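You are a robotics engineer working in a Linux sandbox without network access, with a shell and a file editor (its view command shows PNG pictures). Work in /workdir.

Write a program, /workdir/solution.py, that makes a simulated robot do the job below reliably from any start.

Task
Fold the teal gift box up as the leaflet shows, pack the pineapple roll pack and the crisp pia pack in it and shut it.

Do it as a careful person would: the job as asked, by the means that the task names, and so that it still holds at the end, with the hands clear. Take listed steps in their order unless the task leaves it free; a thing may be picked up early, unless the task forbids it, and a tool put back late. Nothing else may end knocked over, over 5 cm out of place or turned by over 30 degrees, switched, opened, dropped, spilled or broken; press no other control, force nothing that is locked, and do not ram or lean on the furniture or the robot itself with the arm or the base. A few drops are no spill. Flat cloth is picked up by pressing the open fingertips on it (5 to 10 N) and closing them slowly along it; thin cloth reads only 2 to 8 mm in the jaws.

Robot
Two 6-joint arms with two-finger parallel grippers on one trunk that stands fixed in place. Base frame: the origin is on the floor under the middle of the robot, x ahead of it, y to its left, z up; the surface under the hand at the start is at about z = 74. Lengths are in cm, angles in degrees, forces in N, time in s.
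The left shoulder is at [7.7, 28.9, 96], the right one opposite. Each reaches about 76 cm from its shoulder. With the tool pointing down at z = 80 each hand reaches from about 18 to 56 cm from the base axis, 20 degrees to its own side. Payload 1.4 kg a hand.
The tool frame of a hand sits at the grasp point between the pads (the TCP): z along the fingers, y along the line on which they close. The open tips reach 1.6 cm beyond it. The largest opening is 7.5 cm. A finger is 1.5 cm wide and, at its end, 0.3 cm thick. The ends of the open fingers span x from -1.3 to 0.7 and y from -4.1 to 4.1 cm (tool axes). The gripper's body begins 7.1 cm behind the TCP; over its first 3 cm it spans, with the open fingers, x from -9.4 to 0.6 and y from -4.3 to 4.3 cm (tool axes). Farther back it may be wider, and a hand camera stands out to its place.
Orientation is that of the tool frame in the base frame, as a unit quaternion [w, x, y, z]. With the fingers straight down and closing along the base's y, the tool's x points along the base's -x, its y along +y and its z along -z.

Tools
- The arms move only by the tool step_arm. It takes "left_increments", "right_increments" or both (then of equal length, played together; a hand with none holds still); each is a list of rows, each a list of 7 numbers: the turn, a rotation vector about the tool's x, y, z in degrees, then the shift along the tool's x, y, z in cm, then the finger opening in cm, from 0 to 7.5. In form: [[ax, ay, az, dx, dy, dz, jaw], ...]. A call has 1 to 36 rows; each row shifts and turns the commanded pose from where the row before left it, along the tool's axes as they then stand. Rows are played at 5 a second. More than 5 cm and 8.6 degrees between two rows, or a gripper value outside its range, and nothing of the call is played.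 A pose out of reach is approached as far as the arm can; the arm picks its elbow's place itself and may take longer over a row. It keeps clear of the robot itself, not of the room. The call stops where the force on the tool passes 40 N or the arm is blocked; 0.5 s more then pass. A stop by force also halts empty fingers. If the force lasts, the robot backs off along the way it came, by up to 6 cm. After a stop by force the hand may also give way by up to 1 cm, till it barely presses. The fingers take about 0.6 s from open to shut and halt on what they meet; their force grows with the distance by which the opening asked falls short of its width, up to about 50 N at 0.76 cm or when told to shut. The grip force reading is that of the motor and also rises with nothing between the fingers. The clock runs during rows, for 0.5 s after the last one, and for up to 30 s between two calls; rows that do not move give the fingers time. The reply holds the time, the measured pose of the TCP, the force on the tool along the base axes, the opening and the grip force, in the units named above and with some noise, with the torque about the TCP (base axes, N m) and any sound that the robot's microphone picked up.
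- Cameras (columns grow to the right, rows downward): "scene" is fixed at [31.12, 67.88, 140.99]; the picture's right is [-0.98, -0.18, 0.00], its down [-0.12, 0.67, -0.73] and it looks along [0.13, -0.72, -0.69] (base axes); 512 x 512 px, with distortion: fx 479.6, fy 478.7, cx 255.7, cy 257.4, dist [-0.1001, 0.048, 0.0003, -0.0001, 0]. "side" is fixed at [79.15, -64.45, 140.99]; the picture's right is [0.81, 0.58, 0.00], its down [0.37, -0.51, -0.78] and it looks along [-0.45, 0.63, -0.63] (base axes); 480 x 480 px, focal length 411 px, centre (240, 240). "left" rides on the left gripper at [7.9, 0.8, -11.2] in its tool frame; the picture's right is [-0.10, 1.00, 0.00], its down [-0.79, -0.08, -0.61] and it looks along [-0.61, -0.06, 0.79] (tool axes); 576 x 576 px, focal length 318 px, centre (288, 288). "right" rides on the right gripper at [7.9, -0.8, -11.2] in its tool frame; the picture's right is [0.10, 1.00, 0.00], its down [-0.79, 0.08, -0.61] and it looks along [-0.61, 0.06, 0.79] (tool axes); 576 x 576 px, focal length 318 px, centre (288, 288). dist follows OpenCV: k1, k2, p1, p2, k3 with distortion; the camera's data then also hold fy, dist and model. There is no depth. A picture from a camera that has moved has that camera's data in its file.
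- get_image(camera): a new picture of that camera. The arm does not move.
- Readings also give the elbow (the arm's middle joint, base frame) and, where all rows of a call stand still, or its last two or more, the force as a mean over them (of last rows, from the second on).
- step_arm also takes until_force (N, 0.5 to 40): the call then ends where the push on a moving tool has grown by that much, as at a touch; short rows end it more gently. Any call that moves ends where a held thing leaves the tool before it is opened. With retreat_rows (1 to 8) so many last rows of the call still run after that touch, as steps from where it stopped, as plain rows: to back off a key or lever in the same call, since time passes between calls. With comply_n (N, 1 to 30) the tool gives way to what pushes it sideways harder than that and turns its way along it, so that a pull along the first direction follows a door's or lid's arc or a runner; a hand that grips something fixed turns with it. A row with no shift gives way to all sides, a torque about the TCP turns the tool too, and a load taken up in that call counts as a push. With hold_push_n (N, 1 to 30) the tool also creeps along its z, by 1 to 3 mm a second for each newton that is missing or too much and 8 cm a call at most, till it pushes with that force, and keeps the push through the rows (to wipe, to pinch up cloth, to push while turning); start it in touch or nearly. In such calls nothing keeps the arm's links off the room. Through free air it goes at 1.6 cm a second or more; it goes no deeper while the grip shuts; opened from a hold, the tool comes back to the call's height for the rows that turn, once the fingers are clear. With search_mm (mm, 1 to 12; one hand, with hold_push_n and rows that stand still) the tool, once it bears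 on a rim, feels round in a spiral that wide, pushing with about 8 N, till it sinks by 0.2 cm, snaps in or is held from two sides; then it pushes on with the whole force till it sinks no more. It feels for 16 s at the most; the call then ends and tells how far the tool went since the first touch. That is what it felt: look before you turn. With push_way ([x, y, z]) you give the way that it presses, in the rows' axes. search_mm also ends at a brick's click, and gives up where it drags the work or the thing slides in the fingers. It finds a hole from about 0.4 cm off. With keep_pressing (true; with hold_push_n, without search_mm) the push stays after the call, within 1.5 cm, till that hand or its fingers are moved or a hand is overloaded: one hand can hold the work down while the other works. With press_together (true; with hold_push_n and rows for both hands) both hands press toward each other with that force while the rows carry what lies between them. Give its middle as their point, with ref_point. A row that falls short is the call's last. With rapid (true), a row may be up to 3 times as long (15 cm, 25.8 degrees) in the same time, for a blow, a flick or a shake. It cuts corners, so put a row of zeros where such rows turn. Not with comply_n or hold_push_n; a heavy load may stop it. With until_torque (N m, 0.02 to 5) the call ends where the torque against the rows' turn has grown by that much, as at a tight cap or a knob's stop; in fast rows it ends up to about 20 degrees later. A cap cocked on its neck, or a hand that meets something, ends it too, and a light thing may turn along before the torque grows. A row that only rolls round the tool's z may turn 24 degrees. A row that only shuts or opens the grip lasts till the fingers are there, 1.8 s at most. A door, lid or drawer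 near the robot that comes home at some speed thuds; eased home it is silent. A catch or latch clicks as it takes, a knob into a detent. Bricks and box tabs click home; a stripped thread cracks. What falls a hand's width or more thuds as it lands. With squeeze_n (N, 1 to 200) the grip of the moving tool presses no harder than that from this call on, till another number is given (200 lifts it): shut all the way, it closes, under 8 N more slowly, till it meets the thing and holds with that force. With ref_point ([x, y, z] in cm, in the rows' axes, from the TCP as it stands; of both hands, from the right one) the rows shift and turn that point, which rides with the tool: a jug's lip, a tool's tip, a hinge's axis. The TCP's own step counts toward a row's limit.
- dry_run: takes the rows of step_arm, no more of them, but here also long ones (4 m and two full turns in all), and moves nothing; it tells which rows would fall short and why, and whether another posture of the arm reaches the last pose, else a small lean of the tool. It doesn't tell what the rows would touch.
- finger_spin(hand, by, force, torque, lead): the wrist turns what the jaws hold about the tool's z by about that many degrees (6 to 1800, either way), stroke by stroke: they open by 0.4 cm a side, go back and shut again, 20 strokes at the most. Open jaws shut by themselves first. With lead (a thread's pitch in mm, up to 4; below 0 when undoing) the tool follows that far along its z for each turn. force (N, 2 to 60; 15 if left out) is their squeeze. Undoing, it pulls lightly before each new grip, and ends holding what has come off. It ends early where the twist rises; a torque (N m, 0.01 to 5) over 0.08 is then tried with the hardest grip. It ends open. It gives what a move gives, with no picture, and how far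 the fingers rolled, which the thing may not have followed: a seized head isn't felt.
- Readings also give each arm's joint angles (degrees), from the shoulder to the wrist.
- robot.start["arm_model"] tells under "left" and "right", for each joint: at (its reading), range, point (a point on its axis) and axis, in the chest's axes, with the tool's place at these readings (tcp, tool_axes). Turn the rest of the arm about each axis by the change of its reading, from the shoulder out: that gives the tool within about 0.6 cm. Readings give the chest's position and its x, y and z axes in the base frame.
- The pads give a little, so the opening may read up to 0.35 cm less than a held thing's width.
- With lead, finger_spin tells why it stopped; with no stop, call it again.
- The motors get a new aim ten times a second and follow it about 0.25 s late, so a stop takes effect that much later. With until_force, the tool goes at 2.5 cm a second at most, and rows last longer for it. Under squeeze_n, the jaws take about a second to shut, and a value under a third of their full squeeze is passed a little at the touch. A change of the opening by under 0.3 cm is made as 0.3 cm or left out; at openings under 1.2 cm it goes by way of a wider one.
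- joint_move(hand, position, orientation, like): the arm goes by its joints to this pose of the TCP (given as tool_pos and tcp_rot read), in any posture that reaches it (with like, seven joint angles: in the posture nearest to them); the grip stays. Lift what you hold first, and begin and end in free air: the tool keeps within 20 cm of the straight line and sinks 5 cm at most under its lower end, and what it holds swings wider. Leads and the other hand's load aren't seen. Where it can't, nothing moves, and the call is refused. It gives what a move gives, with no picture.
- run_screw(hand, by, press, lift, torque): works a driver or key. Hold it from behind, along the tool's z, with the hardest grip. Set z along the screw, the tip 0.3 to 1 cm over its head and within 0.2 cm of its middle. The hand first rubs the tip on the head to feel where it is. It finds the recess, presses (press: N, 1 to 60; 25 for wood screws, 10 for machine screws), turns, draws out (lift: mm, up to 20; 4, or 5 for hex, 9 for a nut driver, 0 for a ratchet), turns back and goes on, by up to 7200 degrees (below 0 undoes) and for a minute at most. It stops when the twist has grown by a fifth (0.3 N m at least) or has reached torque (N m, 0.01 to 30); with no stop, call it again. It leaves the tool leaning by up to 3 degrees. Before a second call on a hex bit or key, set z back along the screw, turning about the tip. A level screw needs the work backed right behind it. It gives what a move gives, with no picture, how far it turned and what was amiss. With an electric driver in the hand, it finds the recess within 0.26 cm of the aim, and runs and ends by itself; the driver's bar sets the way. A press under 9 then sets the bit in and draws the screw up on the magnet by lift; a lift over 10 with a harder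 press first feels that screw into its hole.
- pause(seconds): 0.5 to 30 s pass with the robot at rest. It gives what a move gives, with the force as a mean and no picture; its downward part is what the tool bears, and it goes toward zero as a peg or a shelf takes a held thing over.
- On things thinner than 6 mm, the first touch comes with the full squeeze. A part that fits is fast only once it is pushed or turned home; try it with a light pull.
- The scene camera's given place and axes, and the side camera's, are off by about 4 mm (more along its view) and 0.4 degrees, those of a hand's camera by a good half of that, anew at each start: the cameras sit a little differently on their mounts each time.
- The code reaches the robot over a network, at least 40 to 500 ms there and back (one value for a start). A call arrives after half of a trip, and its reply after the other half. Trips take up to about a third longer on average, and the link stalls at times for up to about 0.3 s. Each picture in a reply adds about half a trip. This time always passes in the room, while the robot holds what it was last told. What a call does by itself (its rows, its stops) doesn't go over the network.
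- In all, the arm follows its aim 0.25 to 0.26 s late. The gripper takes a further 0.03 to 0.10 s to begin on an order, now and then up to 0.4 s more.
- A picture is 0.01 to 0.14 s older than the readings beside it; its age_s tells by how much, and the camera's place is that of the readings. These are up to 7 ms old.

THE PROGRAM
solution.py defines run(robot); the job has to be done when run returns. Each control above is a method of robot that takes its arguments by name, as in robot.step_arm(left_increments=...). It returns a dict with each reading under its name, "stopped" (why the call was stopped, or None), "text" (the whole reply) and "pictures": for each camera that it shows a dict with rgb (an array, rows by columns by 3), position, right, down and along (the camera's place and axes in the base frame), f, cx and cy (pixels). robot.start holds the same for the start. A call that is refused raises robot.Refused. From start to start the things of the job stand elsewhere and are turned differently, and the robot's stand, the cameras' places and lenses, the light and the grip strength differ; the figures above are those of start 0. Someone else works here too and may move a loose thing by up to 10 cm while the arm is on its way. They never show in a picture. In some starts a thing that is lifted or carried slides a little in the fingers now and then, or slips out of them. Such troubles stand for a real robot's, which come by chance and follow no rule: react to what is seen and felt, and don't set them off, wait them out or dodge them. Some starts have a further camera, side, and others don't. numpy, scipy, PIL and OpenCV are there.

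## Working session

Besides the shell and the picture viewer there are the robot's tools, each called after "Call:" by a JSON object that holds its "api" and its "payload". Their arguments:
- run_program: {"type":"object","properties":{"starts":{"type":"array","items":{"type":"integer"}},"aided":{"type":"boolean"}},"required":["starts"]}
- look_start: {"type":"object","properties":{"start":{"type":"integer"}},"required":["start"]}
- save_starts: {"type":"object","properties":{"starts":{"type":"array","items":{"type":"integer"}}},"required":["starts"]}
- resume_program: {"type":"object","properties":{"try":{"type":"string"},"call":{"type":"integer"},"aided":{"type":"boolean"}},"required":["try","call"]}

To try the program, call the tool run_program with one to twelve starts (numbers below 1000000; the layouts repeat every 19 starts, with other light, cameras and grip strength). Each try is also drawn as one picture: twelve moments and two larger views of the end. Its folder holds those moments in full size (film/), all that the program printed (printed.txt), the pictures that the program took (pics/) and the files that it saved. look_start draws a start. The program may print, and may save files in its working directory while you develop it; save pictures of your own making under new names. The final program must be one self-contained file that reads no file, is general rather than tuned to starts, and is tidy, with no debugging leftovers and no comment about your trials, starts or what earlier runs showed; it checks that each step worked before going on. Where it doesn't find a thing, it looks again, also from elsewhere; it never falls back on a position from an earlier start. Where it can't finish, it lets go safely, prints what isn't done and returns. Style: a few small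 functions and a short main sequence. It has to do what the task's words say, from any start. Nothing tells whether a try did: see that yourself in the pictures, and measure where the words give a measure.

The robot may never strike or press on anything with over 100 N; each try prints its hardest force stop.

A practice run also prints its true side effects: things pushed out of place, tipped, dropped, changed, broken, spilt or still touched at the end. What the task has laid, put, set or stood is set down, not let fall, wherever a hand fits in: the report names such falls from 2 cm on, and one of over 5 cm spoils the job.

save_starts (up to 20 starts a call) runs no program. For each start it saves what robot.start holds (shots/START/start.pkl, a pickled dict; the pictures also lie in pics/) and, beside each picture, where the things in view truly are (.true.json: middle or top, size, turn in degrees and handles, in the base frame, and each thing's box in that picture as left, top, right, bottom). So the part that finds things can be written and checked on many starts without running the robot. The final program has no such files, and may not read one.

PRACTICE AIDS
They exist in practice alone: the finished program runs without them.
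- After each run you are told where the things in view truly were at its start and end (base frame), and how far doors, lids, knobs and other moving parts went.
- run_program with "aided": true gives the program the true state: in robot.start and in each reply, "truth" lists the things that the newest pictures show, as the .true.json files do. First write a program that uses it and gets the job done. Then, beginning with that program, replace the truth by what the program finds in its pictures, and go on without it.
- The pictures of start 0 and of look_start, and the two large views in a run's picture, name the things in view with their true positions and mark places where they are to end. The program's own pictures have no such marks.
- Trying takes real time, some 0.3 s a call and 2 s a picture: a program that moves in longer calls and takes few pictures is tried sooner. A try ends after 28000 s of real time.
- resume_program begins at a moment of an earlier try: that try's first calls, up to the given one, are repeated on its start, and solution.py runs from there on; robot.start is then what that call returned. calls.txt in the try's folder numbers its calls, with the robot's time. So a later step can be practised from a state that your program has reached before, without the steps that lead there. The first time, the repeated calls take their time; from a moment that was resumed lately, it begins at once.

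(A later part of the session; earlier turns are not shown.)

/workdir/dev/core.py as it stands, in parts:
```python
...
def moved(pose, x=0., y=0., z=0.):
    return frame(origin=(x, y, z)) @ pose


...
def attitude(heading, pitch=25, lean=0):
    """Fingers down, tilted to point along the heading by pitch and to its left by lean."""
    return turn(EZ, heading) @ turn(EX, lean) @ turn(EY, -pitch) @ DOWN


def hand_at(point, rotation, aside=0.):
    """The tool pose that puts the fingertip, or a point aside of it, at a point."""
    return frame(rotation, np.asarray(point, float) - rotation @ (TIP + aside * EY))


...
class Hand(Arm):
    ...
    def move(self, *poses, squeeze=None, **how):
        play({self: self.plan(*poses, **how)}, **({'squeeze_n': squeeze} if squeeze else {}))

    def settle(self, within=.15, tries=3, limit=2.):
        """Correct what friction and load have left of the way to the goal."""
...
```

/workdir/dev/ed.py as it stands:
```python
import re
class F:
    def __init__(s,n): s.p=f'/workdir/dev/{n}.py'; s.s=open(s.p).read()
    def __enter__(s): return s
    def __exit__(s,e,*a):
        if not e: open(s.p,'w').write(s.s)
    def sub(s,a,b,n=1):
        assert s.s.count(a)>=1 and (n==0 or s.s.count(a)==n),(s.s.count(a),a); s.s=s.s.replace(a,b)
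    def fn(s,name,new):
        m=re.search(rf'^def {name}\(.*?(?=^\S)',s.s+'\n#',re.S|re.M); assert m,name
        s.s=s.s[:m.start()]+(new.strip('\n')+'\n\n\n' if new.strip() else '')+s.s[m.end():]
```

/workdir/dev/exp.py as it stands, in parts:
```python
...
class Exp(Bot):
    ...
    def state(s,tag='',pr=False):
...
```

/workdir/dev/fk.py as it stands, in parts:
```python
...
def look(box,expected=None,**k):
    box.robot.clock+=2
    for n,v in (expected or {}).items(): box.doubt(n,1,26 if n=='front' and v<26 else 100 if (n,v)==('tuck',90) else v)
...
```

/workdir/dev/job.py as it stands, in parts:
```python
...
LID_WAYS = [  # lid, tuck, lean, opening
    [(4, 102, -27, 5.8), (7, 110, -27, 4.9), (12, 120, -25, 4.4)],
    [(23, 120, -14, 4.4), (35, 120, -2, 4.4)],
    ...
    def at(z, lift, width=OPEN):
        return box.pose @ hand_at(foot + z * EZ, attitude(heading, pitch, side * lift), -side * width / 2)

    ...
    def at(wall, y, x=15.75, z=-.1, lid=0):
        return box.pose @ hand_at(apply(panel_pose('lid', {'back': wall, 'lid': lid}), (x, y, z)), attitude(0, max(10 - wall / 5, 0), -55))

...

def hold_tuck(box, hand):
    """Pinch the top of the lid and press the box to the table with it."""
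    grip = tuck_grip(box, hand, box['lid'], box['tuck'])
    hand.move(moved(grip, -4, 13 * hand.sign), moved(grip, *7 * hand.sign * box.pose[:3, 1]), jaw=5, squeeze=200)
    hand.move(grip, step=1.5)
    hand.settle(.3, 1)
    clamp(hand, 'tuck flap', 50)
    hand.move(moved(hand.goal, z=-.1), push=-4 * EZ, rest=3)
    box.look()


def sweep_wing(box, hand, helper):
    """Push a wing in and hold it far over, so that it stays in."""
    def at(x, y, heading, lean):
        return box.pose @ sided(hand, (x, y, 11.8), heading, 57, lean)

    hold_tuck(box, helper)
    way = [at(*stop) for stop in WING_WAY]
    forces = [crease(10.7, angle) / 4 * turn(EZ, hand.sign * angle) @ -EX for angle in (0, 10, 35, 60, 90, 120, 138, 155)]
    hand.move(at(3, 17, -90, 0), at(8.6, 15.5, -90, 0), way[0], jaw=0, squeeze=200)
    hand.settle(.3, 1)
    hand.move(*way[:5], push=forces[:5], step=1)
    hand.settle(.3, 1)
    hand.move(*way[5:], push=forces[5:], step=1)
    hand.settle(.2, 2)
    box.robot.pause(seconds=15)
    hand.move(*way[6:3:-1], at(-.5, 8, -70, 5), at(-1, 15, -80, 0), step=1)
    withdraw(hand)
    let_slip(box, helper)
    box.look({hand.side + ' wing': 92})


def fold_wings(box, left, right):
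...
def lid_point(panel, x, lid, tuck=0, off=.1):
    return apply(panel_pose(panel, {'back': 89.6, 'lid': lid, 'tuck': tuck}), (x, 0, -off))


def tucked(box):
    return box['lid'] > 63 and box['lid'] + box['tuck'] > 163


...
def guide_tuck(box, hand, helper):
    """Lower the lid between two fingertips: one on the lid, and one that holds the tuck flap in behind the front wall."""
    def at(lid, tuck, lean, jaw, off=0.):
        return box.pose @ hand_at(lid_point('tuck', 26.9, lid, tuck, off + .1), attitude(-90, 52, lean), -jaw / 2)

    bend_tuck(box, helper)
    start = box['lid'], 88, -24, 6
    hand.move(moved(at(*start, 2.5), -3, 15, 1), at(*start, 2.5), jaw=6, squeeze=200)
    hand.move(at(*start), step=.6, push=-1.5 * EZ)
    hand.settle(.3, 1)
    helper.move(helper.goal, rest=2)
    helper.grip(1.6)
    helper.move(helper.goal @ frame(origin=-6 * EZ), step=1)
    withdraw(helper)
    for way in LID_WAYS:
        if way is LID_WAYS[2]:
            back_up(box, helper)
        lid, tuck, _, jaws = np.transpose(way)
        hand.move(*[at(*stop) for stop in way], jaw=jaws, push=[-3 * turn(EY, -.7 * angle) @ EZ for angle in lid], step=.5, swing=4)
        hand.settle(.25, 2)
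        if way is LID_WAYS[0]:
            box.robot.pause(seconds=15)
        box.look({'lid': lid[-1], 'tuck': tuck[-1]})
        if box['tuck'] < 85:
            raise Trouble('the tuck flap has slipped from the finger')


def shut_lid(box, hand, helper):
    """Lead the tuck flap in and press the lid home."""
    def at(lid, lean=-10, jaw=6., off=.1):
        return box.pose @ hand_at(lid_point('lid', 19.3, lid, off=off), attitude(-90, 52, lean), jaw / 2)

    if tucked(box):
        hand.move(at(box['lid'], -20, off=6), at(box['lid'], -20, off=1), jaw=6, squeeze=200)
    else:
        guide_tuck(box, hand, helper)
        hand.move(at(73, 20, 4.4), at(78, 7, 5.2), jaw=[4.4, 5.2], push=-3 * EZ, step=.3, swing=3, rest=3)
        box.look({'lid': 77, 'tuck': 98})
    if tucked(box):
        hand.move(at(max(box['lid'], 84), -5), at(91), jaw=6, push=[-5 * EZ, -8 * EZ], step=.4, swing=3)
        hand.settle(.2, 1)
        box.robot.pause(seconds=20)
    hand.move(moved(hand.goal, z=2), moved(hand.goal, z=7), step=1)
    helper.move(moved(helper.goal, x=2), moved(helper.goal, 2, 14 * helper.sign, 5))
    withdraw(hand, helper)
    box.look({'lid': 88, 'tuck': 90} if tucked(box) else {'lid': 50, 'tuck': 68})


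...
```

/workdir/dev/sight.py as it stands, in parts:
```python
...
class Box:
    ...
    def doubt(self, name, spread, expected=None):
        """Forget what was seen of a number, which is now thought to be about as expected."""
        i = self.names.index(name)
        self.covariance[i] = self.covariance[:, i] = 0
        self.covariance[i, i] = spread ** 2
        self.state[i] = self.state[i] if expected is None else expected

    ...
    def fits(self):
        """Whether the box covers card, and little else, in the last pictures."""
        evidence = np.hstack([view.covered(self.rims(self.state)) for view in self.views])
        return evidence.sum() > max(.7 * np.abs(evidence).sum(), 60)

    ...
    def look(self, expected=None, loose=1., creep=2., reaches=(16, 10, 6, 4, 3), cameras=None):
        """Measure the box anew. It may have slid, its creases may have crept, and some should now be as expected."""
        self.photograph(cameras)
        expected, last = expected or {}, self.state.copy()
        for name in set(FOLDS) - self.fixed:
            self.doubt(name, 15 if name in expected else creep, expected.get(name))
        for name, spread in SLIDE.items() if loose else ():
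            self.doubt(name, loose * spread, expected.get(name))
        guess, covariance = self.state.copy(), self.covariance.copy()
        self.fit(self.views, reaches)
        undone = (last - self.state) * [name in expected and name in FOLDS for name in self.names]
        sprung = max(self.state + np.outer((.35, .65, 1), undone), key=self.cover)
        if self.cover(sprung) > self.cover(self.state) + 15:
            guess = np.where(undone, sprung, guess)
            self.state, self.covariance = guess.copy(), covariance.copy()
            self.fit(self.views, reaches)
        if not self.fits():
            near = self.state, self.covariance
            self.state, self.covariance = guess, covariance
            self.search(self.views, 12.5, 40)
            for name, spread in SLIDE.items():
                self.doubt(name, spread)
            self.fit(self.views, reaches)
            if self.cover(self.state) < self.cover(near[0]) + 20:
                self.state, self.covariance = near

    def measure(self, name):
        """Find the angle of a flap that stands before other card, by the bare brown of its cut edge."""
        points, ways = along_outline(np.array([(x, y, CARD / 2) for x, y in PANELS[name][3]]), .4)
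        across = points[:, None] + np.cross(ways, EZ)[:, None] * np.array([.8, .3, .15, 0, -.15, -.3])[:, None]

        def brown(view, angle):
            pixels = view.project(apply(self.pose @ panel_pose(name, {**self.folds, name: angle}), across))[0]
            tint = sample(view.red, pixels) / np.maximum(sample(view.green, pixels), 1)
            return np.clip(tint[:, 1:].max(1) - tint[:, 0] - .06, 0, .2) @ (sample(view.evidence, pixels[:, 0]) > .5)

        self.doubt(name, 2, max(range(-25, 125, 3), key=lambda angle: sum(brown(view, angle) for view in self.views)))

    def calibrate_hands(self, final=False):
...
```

```bash
cd /workdir && cat > /tmp/e.py <<'E'
from ed import *
with F('sight') as f:
    f.sub('''        expected, last = expected or {}, self.state.copy()
''','''        expected = expected or {}
''')
    a=f.s.index("        undone = (last"); b=f.s.index("        if not self.fits():\n            near")
    f.s=f.s[:a]+f.s[b:]
    f.sub("guess, covariance = self.state.copy(), self.covariance.copy()","before = self.state.copy(), self.covariance.copy()")
    f.sub("self.state, self.covariance = guess, covariance","self.state, self.covariance = before")
    f.sub('''        self.doubt(name, 2, max(range(-25, 125, 3), key=lambda angle: sum(brown(view, angle) for view in self.views)))
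''','''        best = max(range(-25, 125, 3), key=lambda angle: sum(brown(view, angle) for view in self.views))
        if abs(best - self[name]) > 10:
            self.doubt(name, 3, best)
''')
    f.sub('"""Find the angle of a flap that stands before other card, by the bare brown of its cut edge."""','"""Check the angle of a flap that may stand before other card, by the bare brown of its cut edge."""')
with F('job') as f:
    f.sub('''    def at(lid, tuck, lean, jaw, off=0.):
        return box.pose @ hand_at(lid_point('tuck', 26.9, lid, tuck, off + .1), attitude(-90, 52, lean), -jaw / 2)
''','''    def at(lid, tuck, lean, jaw, off=.1):
        return box.pose @ hand_at(lid_point('tuck', 26.9 + .5 * (tuck < 105), lid, tuck, off), attitude(-90, 52, lean), -jaw / 2)
''')
    f.sub('''    start = box['lid'], 88, -24, 6
    hand.move(moved(at(*start, 2.5), -3, 15, 1), at(*start, 2.5), jaw=6, squeeze=200)
    hand.move(at(*start), step=.6, push=-1.5 * EZ)
    hand.settle(.3, 1)
''','''    start = box['lid'], 88, -20, 6.8
    hand.move(moved(at(*start, 2), -3, 15, 1), at(*start, 1.2), jaw=start[3], squeeze=200)
    hand.settle(.25, 2)
    hand.move(at(*start, -.8), step=.4, push=-4 * EZ, rest=3)
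''')
    f.sub('''        if box['tuck'] < 85:
''','''        box.measure('tuck')
        if box['tuck'] < 75 or abs(box['lid'] - lid[-1]) > 18:
''')
    f.sub("[(4, 102, -27, 5.8), (7, 110, -27, 4.9), (12, 120, -25, 4.4)]","[(4, 104, -27, 6.2), (7, 112, -27, 4.9), (12, 120, -25, 4.4)]")
    f.sub("box['lid'] + box['tuck'] > 163","box['tuck'] > 74")
    f.sub('''        box.look({'lid': 77, 'tuck': 98})
''','''        box.look({'lid': 77, 'tuck': 95})
''')
    f.sub('''    box.look({'lid': 88, 'tuck': 90} if tucked(box) else {'lid': 50, 'tuck': 68})
''','''    box.look({'lid': 88, 'tuck': 90} if tucked(box) else {'lid': 50, 'tuck': 62})
''')
    f.sub('''    hold_tuck(box, hand)
    way = np.linspace''','''    if box['lid'] > 8:
        box.measure('tuck')
    hold_tuck(box, hand)
    way = np.linspace''')
    f.sub('''    box.look({hand.side + ' wing': 92})
''','''    box.look({hand.side + ' wing': 92})
    box.measure(hand.side + ' wing')
''')
E
dev/py /tmp/e.py && dev/py dev/fk.py 14 5 | grep -v '{}$' | tail
```

```text
14 t=815 dq4 [-6, 1] {'guide_tuck:603 r off 0.2': 7.1}
```

Call:
{"api": "resume_program", "payload": {"try": "105_start2", "call": 629, "aided": true}}

```text
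start 2: the program ran to its end; ended at 974 s after 95 calls; force stops 0; side effects: none; picture: runs/107_start2/film.png
truly, at the start (base frame, cm): teal gift box middle [33.9, 9.9, 74.1], turned -100.0 degrees; pineapple roll pack middle [54.3, 34.4, 74.9], turned 66.0 degrees; teal gift box inside top [34.3, 9.9, 74.3], turned -100.0 degrees; crisp pia pack middle [30.1, -18.4, 74.9], turned -28.0 degrees; teal gift box right wall top middle [31.3, -4.6, 74.1], turned to 0.0 degrees (shut 90.0, open 0.0); teal gift box right inner wall middle [30.7, -7.9, 74.1], turned to 0.0 degrees (shut 90.0, open 0.0); teal gift box right outer wall middle [31.9, -1.3, 74.1], turned to -0.0 degrees (shut 90.0, open 0.0); teal gift box right front ear middle [23.3, 1.0, 74.1], turned to -0.0 degrees (shut 90.0, open 0.0); teal gift box right back ear middle [40.7, -2.1, 74.1], turned to 0.0 degrees (shut 90.0, open 0.0); teal gift box front wall middle [25.1, 11.5, 74.1], turned to 0.0 degrees (shut 90.0, open 0.0); teal gift box back wall middle [42.7, 8.3, 74.1], turned to -0.0 degrees (shut 90.0, open 0.0); teal gift box right lid wing middle [49.8, -2.5, 74.1], turned to 0.0 degrees (shut 90.0, open 0.0); teal gift box left front ear middle [27.1, 21.9, 74.1], turned to -0.0 degrees (shut 90.0, open 0.0); teal gift box lid middle [51.4, 6.8, 74.1], turned to -0.0 degrees (shut 90.0, open 0.0); teal gift box left outer wall middle [35.9, 21.1, 74.1], turned to -0.0 degrees (shut 90.0, open 0.0); teal gift box left inner wall middle [37.1, 27.8, 74.1], turned to 0.0 degrees (shut 90.0, open 0.0)
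truly, at the end (base frame, cm): teal gift box left wall top middle [45.3, 8.4, 80.3], turned to 86.2 degrees (shut 90.0, open 0.0); teal gift box right wall top middle [44.6, -7.6, 80.3], turned to 83.7 degrees (shut 90.0, open 0.0); teal gift box left outer wall middle [45.3, 8.7, 77.2], turned to 89.6 degrees (shut 90.0, open 0.0); teal gift box left lid wing middle [45.3, 7.6, 77.8], turned to 89.0 degrees (shut 90.0, open 0.0); teal gift box left inner wall middle [45.3, 8.0, 77.3], turned to 93.2 degrees (shut 90.0, open 0.0); teal gift box right outer wall middle [44.5, -8.0, 77.2], turned to 89.6 degrees (shut 90.0, open 0.0); teal gift box right inner wall middle [44.6, -7.2, 77.3], turned to 95.6 degrees (shut 90.0, open 0.0); teal gift box lid middle [45.0, 0.4, 80.0], turned to 91.0 degrees (shut 90.0, open 0.0); teal gift box front wall middle [39.0, 0.7, 77.2], turned to 89.2 degrees (shut 90.0, open 0.0); teal gift box back wall middle [50.8, 0.1, 77.2], turned to 91.2 degrees (shut 90.0, open 0.0)
truly, parts that move: teal gift box right wall top turns from 90 (shut) to 0 (open) degrees: 0 at the start, 0 to 83.7 on the way, 83.7 at the end; teal gift box right inner wall turns from 90 (shut) to 0 (open) degrees: 0 at the start, 0 to 95.6 on the way, 95.6 at the end; teal gift box right outer wall turns from 90 (shut) to 0 (open) degrees: -0 at the start, -0 to 89.6 on the way, 89.6 at the end; teal gift box right front ear turns from 90 (shut) to 0 (open) degrees: -0 at the start, -0 to 89.5 on the way, 89.5 at the end; teal gift box right back ear turns from 90 (shut) to 0 (open) degrees: 0 at the start, 0 to 0 on the way, 0 at the end; teal gift box front wall turns from 90 (shut) to 0 (open) degrees: 0 at the start, 0 to 89.5 on the way, 89.2 at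 the end; teal gift box back wall turns from 90 (shut) to 0 (open) degrees: -0 at the start, -0 to 91.3 on the way, 91.2 at the end; teal gift box right lid wing turns from 90 (shut) to 0 (open) degrees: 0 at the start, 0 to 96.9 on the way, 95.5 at the end
```

```bash
cd /workdir; dev/lc 107 2
```

```text
#635 hold_tuck:530 [45.1 0.7 -1.3] d[-0.1 0.3 0.7] q0.87 LW=89. RW=96. tk=4.
639 bend_tuck:566 R at [3.5 -4.3 17.3] err [-0.2 0. -0.4] w 0.21/57 @[45.2 0.3 -1. 3.] lid=3 LW=88 RW=97 tk=87
641 bend_tuck:567 R at [3.8 -4.5 17.2] err [-0. -0.2 -0.4] w 0.21/57 @[45.2 0.4 -1. 3.] 
#644 bend_tuck:569 [45.2 0.7 -0.7] d[0. 0.3 0.3] tilt 2.0 q0.87 LW=89. RW=96. tk=91/88
648 g:598 L at [5. -0.4 18.5] err [-0.3 -0.4 0.4] w 6.80/0 @[45.2 0.4 -1. 2.] lid=1 tk=88
650 g:599 L at [5.6 0. 18.3] err [0.3 0. 0.2] w 6.80/0 @[45.3 0.4 -1. 2.] 
652 g:599 L at [5.2 -0.2 18.1] err [-0.1 -0.2 0.1] w 6.80/0 @[45.3 0.4 -1. 2.] 
654 g:600 L at [4.5 -0.2 16.6] err [-0.7 -0.2 0.6] w 6.82/1 @[45.3 0.4 -1. 2.] 
656 g:601 R at [3.6 -4.4 17.3] err [0. -0.1 -0.4] w 0.21/57 @[45.3 0.4 -1. 2.] 
658 g:602 R at [3.7 -4.5 17.4] err [0.1 -0.2 -0.3] w 1.62/0 @[45.3 0.4 -1. 0.] lid=6
660 g:603 R at [-0.3 -8.9 17.8] err [-0. -0.1 0.] w 1.61/0 @[45.3 0.3 -1. 0.] 
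662 withdraw:57 R at [-10.9 -26. 23.] err [-0. -0.3 -0.] w 7.50/0
663 g:609 L at [2.4 -0.2 14.8] err [-0.4 -0.2 0.4] w 4.34/1 @[45.3 0.3 -1. 0.] lid=12 tk=108
665 g:610 L at [2.5 0. 14.6] err [-0.3 0. 0.2] w 4.34/1 @[45.3 0.3 -1. 0.] tk=112
667 g:610 L at [2.3 0. 14.2] err [-0.5 0.1 -0.2] w 4.35/2 @[45.3 0.3 -1. 0.] tk=115
#670 g:613 [45.1 0.5 -0.5] d[-0.2 0.2 0.5] q0.74 lid=16/13 LW=89. RW=96. tk=115.
674 g:609 L at [-0.3 0. 12.3] err [-0.1 0. -0.3] w 4.35/2 @[45.3 0.3 -1. 0.] lid=33 RW=96 tk=121
676 g:610 L at [-0.2 0.1 12.3] err [-0.1 0.1 -0.2] w 4.35/1 @[45.3 0.3 -1. 0.] 
678 g:610 L at [-0.1 0. 12.5] err [0. 0. -0.1] w 4.34/1 @[45.3 0.3 -1. 0.] lid=31
#680 g:613 [45.1 0.6 -0.4] d[-0.2 0.3 0.6] q0.72 lid=33. LW=89. RW=97. tk=119/122
684 back_up:585 R at [9. -0.6 4.] err [0. 0.6 0.7] w 0.00/41
685 back_up:586 R at [5.8 -1.2 3.1] err [-0.2 0. -0.2] w 0.00/41
#686 back_up:588 [44.9 0.6 -1.] d[-0.1 0.3 1.] q0.92 lid=32/28 LW=89. RW=97. tk=119/124
690 g:609 L at [-1.6 0.1 10.5] err [0.3 0.1 0.3] w 4.35/1 @[45. 0.4 -2. 0.] lid=45 tk=125
692 g:610 L at [-1.7 0.1 10.4] err [0.2 0. 0.2] w 4.35/1 @[45. 0.4 -2. 0.] 
694 g:610 L at [-1.7 0. 10.3] err [0.1 0. 0.1] w 4.35/1 @[45. 0.4 -2. 0.] 
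#696 g:613 [44.8 0.7 -1.3] d[-0.2 0.3 0.7] q0.93 lid=54/46 LW=89. RW=97. tk=120?/125
700 g:609 L at [-2.4 0.2 8.6] err [0.6 0.1 0.5] w 4.35/1 @[45. 0.4 -3. 0.] lid=59
702 g:610 L at [-2.6 0.1 8.5] err [0.4 0.1 0.4] w 4.35/2 @[45. 0.4 -3. 0.] 
704 g:610 L at [-2.9 0.1 8.] err [0.1 0.1 -0.1] w 4.37/2 @[45. 0.4 -3. 0.] lid=64 tk=122
#706 g:613 [44.7 0.7 -1.8] d[-0.3 0.3 1.2] q0.92 lid=67/64 LW=89. RW=97. tk=117?/122
#711 shut_lid:629 [44.8 0.7 -1.8] d[-0.2 0.3 1.2] q0.92 lid=74. LW=89. RW=97. tk=101.
#721 shut_lid:637 [44.7 0.7 -2.5] d[-0.2 0.3 0.5] q0.55 lid=105/91 LW=89. RW=97. tk=90?.
```

```bash
cd /workdir; cat solution.py; ls dev; wc -l dev/core.py dev/model.py dev/sight.py dev/job.py; cat dev/core.py dev/model.py
```

```text
import sys; sys.path.insert(0,'/workdir/dev')
import hz
def run(robot): hz.drive(robot,None,'105','close_box',deep=('guide_tuck:','bend_tuck:'))
__pycache__
base0.py
cal0.pkl
core.py
core_087.py
ed.py
exp.py
fake.py
fk.py
geo.py
h.py
hz.py
job.py
job_088.py
job_105.py
k1.py
k2.py
k3.py
k4.py
k5.py
k6.py
kin.py
kin0.py
kj.py
lc
ld
lg
ll
model.py
mot.py
ovl.py
py
rect.py
replay.py
see.py
sh.py
show.py
sight.py
steps.py
steps_085.py
stub.py
t1.py
t2.py
t3.py
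t4.py
t5.py
t6.py
t7.py
t8.py
vis0.py
  264 dev/core.py
   41 dev/model.py
  364 dev/sight.py
  646 dev/job.py
 1315 total
import re

import cv2
import numpy as np
from scipy.optimize import lsq_linear
from scipy.spatial.transform import Rotation

TABLE = 74.0
JOINTS = [0, 1, 3, 4, 5, 6]
STICTION = np.array([.42, .95, .88, .9, .7, .75])
SAG = np.array([0, -.15, -.17, 0, 0, 0])
STIFFNESS = np.array([75, 75, 75, 11, 10, 10.])
DOWN = np.diag([-1., 1, -1])
TIP = np.array([.6, 0, 1.3])
OPEN = 7.5
EX, EY, EZ = np.eye(3)


class Trouble(Exception):
    """A step cannot be carried on."""


def turn(axis, degrees):
    return cv2.Rodrigues(np.radians(degrees) * np.asarray(axis, float))[0]


def turn_vector(rotation):
    return np.degrees(Rotation.from_matrix(rotation).as_rotvec())


def frame(rotation=np.eye(3), origin=(0, 0, 0)):
    pose = np.eye(4)
    pose[:3, :3], pose[:3, 3] = rotation, origin
    return pose


def moved(pose, x=0., y=0., z=0.):
    return frame(origin=(x, y, z)) @ pose


def apply(pose, points):
    return np.asarray(points, float) @ pose[:3, :3].T + pose[:3, 3]


def gap(a, b):
    """Distance and angle between two poses."""
    cosine = (np.trace(a[:3, :3].T @ b[:3, :3]) - 1) / 2
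    return np.linalg.norm(a[:3, 3] - b[:3, 3]), np.degrees(np.arccos(np.clip(cosine, -1, 1)))


def blend(a, b, share):
    twist = turn_vector(a[:3, :3].T @ b[:3, :3])
    return frame(a[:3, :3] @ turn(twist, share), a[:3, 3] + share * (b[:3, 3] - a[:3, 3]))


def attitude(heading, pitch=25, lean=0):
    """Fingers down, tilted to point along the heading by pitch and to its left by lean."""
    return turn(EZ, heading) @ turn(EX, lean) @ turn(EY, -pitch) @ DOWN


def hand_at(point, rotation, aside=0.):
    """The tool pose that puts the fingertip, or a point aside of it, at a point."""
    return frame(rotation, np.asarray(point, float) - rotation @ (TIP + aside * EY))


class Arm:
    """Kinematics of one arm, its calibration and what it was last told."""

    def __init__(self, start, side):
        chest, model = np.array(start['chest position']), start['arm_model'][side]
        self.side, self.sign = side, 1 if side == 'left' else -1
        self.zero = np.array(model['at'])[JOINTS]
        self.low, self.high = (np.array(model['range'])[JOINTS] + [3, -3]).T
        self.low[2] = 22
        self.pivots = np.array(model['point'])[JOINTS] + chest
        axes = np.array(model['axis'])[JOINTS]
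        self.axes = axes / np.linalg.norm(axes, axis=1)[:, None]
        self.home = frame(Rotation.from_matrix(np.array(model['tool_axes']).T).as_matrix(), model['tcp'] + chest)
        self.error, self.levelled = np.zeros(9), 0.
        self.jaw = OPEN
        self.read(start)
        self.sent = self.reading
        self.rebase()

    def chain(self, joints):
        link, axes, pivots = np.eye(4), [], []
        for axis, pivot, angle in zip(self.axes, self.pivots, joints - self.zero):
            axes.append(link[:3, :3] @ axis)
            pivots.append(apply(link, pivot))
            rotation = turn(axis, angle)
            link = link @ frame(rotation, pivot - rotation @ pivot)
        return link @ self.home, np.array(axes), np.array(pivots)

    def invert(self, pose, joints, offset=0):
        limits = np.array([self.low, self.high]) + offset
        joints = np.clip(joints, *limits)
        for stride in 30 * .8 ** np.arange(25):
            now, axes, pivots = self.chain(joints)
            miss = np.r_[pose[:3, 3] - now[:3, 3], 7 * np.radians(turn_vector(pose[:3, :3] @ now[:3, :3].T))]
            if np.linalg.norm(miss) < .005:
                break
            slope = np.r_[np.cross(axes, now[:3, 3] - pivots).T, 7 * axes.T]
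            joints = joints + lsq_linear(np.radians(slope), miss, np.clip(limits - joints, -stride, stride), 'bvls').x
        return joints, np.linalg.norm(miss)

    def droop(self, joints):
        """How far the hand's weight bends the wrist beyond its reading."""
        pose, axes, pivots = self.chain(joints)
        return .09 * np.cross(apply(pose, (-2, 0, -14)) - pivots[3], -EZ) @ axes[3] * np.eye(6)[3]

    def true_pose(self, joints=None, error=None):
        joints = self.joints if joints is None else joints
        error = self.error if error is None else error
        return frame(origin=error[6:]) @ self.chain(joints + error[:6] + self.droop(joints))[0]

    def solve(self, pose, near):
        """The joint readings at which the tool truly has this pose, and by how much they miss it."""
        offset = self.error[:6] + self.droop(near)
        joints, miss = self.invert(frame(origin=-self.error[6:]) @ pose, near + offset, offset)
        return joints - self.error[:6] - self.droop(joints - offset), miss

    def leeway(self, pose):
        """The degrees left to the nearest joint's stop at a pose; below zero where it is out of reach or too near the trunk."""
        joints, miss = self.solve(pose, self.solve(pose, self.zero)[0])
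        return min(*joints - self.low, *self.high - joints, 4 * self.room(joints)) - 8 * miss

    def room(self, joints):
        """How far hand, camera and wrist stay clear of the trunk."""
        pose, _, pivots = self.chain(joints)
        parts = np.r_[apply(pose, [(7.9, 0, -11.2), (0, 0, -8), (0, 0, 0)]), pivots[3:4]]
        return min(parts[:, 0] - (19.4, 20.8, 20.8, 19.9) + np.maximum(np.abs(parts[:, 1]) - 30, 0) + 9 * (parts[:, 2] > (88.5, 88.5, 88.5, 200)))

    def read(self, reply):
        w, x, y, z = reply[self.side + '_tcp_rot']
        self.reading = frame(Rotation.from_quat([x, y, z, w]).as_matrix(), reply[self.side + '_tool_pos'])
        self.joints = self.invert(self.reading, np.array(reply[self.side + '_joint angles'])[JOINTS])[0]
        self.width, self.squeeze = reply[self.side + '_width'], reply[self.side + '_gripper_force']

    def rebase(self):
        """Carry on from where the arm stands."""
        self.aim, self.goal = self.joints, self.true_pose()
        self.drag, self.trim, self.push = np.zeros(6), np.zeros(6), np.zeros(3)

    def order(self):
        """The pose to command so that the soft joints come to their aim against friction and load."""
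        pose, axes, pivots = self.chain(self.aim)
        torque = np.cross(axes, (apply(pose, TIP) - pivots) / 100) @ self.push
        joints = self.aim + self.drag + self.trim + SAG + np.degrees(torque / STIFFNESS)
        return moved(self.chain(joints)[0], x=max(-self.room(joints), 0))

    def orders(self, count=1):
        return count * [(self.order(), float(self.jaw))]

    def rows(self, pose, jaw):
        """Rows from the last commanded pose to this one."""
        start, self.sent = self.sent, pose
        distance, angle = gap(start, pose)
        count = int(max(distance / 4.8, angle / 8.3)) + 1
        twist, shift = turn_vector(start[:3, :3].T @ pose[:3, :3]) / count, (pose[:3, 3] - start[:3, 3]) / count
        return [[*twist.tolist(), *(shift @ start[:3, :3] @ turn(twist, i)).tolist(), jaw] for i in range(count)]

    def links(self):
        """Points along the arm from the shoulder to the wrist."""
        pivots = self.chain(self.joints)[2]
        return np.vstack([np.linspace(pivots[i], pivots[i + 1], 7) for i in (1, 2)])

    def tip(self, aside=0.):
        return apply(self.true_pose(), TIP + aside * EY)

    def lag(self):
        return np.linalg.norm(self.tip() - apply(self.true_pose(self.aim), TIP))

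    def level(self, height):
        """Correct the calibration by a touch: the fingertip stands at this height."""
        total = np.clip(self.levelled + height - self.tip()[2], -.35, .35)
        self.error[8] += total - self.levelled
        self.levelled = total
        self.goal = self.true_pose(self.aim)


class Hand(Arm):
    """An arm that moves."""

    def __init__(self, robot, side, other=None):
        super().__init__(robot.start, side)
        self.robot, self.clicks = robot, 0
        self.other = other or Hand(robot, 'right' if side == 'left' else 'left', self)

    def plan(self, *poses, jaw=None, push=(0, 0, 0), step=3., swing=7., rest=1):
        """Orders through the poses, with an opening and a force to exert: one for all poses or one for each."""
        pushes = np.broadcast_to(np.asarray(push, float), (len(poses), 3))
        jaws = np.broadcast_to(self.jaw if jaw is None else jaw, len(poses))
        way, aim, goal, force, opening = [], self.aim, self.goal, self.push, jaws[0]
        for pose, wanted, width in zip(poses, pushes, jaws):
            distance, angle = gap(goal, pose)
            count = int(max(distance / step, angle / swing, np.linalg.norm(wanted - force) / 9)) + 1
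            for share in np.arange(1, count + 1) / count:
                aim, miss = self.solve(blend(goal, pose, share), aim)
                if miss > 6:
                    raise Trouble(f'the {self.side} hand cannot reach {np.round(pose[:3, 3])}')
                way.append((aim, force + share * (wanted - force), opening + share * (width - opening)))
            goal, force, opening = pose, wanted, width
        self.goal, orders = goal, []
        for aim, self.push, self.jaw in way:
            self.drag = np.clip(self.drag + 10 * (aim - self.aim), -STICTION, STICTION)
            self.aim, self.trim = aim, self.trim * .7
            orders += self.orders()
        return orders + self.orders(rest)

    def move(self, *poses, squeeze=None, **how):
        play({self: self.plan(*poses, **how)}, **({'squeeze_n': squeeze} if squeeze else {}))

    def settle(self, within=.15, tries=3, limit=2.):
        """Correct what friction and load have left of the way to the goal."""
        for _ in range(tries):
            if self.lag() < within:
                break
            if self.lag() > 5:
                raise Trouble(f'the {self.side} hand is caught')
            miss = self.aim - self.joints
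            off = np.abs(miss) > [.08, .1, .1, .2, .2, .3]
            onward = miss * self.drag > .5 * np.abs(miss) * STICTION
            self.trim = np.clip(self.trim + off * miss * np.where(onward, 1, .4), -limit * 20 / STIFFNESS ** .6, limit * 20 / STIFFNESS ** .6)
            self.drag = np.where(off, np.sign(miss) * STICTION, self.drag)
            play({self: self.orders(2)})

    def grip(self, jaw, squeeze=200, rest=4):
        self.jaw = jaw
        play({self: self.orders(rest)}, squeeze_n=squeeze)


def play(plans, **options):
    """Play the orders of one hand or of both together."""
    robot, done, length = next(iter(plans)).robot, 0, max(map(len, plans.values()))
    while done < length:
        rows, owners, before = {hand: [] for hand in plans}, [], {hand: hand.sent for hand in plans}
        while done < length and len(owners) < 33:
            new = {hand: hand.rows(*orders[min(done, len(orders) - 1)]) for hand, orders in plans.items()}
            count = max(map(len, new.values()))
            for hand in plans:
                rows[hand] += new[hand] + (count - len(new[hand])) * [[0.] * 6 + new[hand][-1][6:]]
            done += 1
            owners += count * [done]
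        try:
            reply = robot.step_arm(**{hand.side + '_increments': rows[hand] for hand in plans}, **options)
        except robot.Refused as refusal:
            for hand in plans:
                hand.sent = before[hand]
            raise Trouble(str(refusal))
        lost = re.search(r'row (\d+).*held thing left', reply['stopped'] or '')
        hitch = reply['stopped'] or next((line for line in reply['text'].split('\n') if 'short' in line), None)
        for hand in plans:
            hand.read(reply)
            if reply['stopped']:
                hand.sent = hand.reading
        hand.clicks = hand.other.clicks = hand.clicks + reply['text'].count('click')
        if reply['stopped'] and hand.other not in plans:
            hand.other.read(reply)
            hand.other.sent = hand.other.reading
            play({hand.other: hand.other.orders()})
        if lost:
            done = owners[int(lost[1]) - 1]
        elif hitch:
            raise Trouble(hitch)
from core import *

CARD = .3


def mirrored(half):
    return half + [(x, -y) for x, y in half[::-1]]


def blank_panels():
    """Each panel of the flat blank: its parent, its crease (a point and an axis) and its outline."""
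    ear = [(6.15, 8), (6.15, 13.4), (10, 13.4), (11.55, 10.7), (11.65, 8)]
    panels = {
        'base': (None, (0, 0), EX, mirrored([(-5.85, 8.25), (5.85, 8.25)])),
        'front': ('base', (-5.85, 0), EY, mirrored([(-10.85, .3), (-11.3, .9), (-11.85, 1), (-11.85, 8), (-5.85, 8)])),
        'back': ('base', (5.85, 0), -EY, mirrored([(5.85, 8), (11.95, 8)])),
        'lid': ('back', (11.95, 0), -EY, mirrored([(11.95, 7.2), (23.4, 7.2)])),
        'tuck': ('lid', (23.4, 0), -EY, mirrored([(23.4, 6.7), (26.8, 6.7), (27.9, 6.4), (28.55, 5.6), (28.8, 4.7)]))}
    for side, sign in ('left', 1), ('right', -1):
        for name, parent, outline in (
                ('front ear', 'front', [(-x, y) for x, y in ear[::-1]]),
                ('back ear', 'back', ear),
                ('wing', 'lid', [(12, 7.2), (12.6, 8.8), (13.5, 10), (15, 11.3), (16.8, 12.35), (20.6, 12.35), (22.7, 7.2)]),
                ('outer', 'base', [(-5.85, 8.25), (-5.85, 14.35), (5.85, 14.35), (5.85, 8.25)]),
                ('top', f'{side} outer', [(-5.6, 14.35), (-5.6, 15.1), (5.6, 15.1), (5.6, 14.35)]),
                ('inner', f'{side} top', [(-5.4, 15.1), (-5.25, 20.9), (5.25, 20.9), (5.4, 15.1)])):
            outline = [(x, sign * y) for x, y in outline][::sign]
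            panels[f'{side} {name}'] = (parent, outline[0], sign * EX, outline)
    return panels


PANELS = blank_panels()


def panel_pose(name, folds):
    """Where a panel of the flat blank goes in the box's frame when the creases stand at these angles."""
    parent, point, axis, _ = PANELS[name]
    if parent is None:
        return np.eye(4)
    pivot, rotation = np.array([*point, CARD / 2]), turn(axis, folds.get(name, 0))
    return panel_pose(parent, folds) @ frame(rotation, pivot - rotation @ pivot)
```

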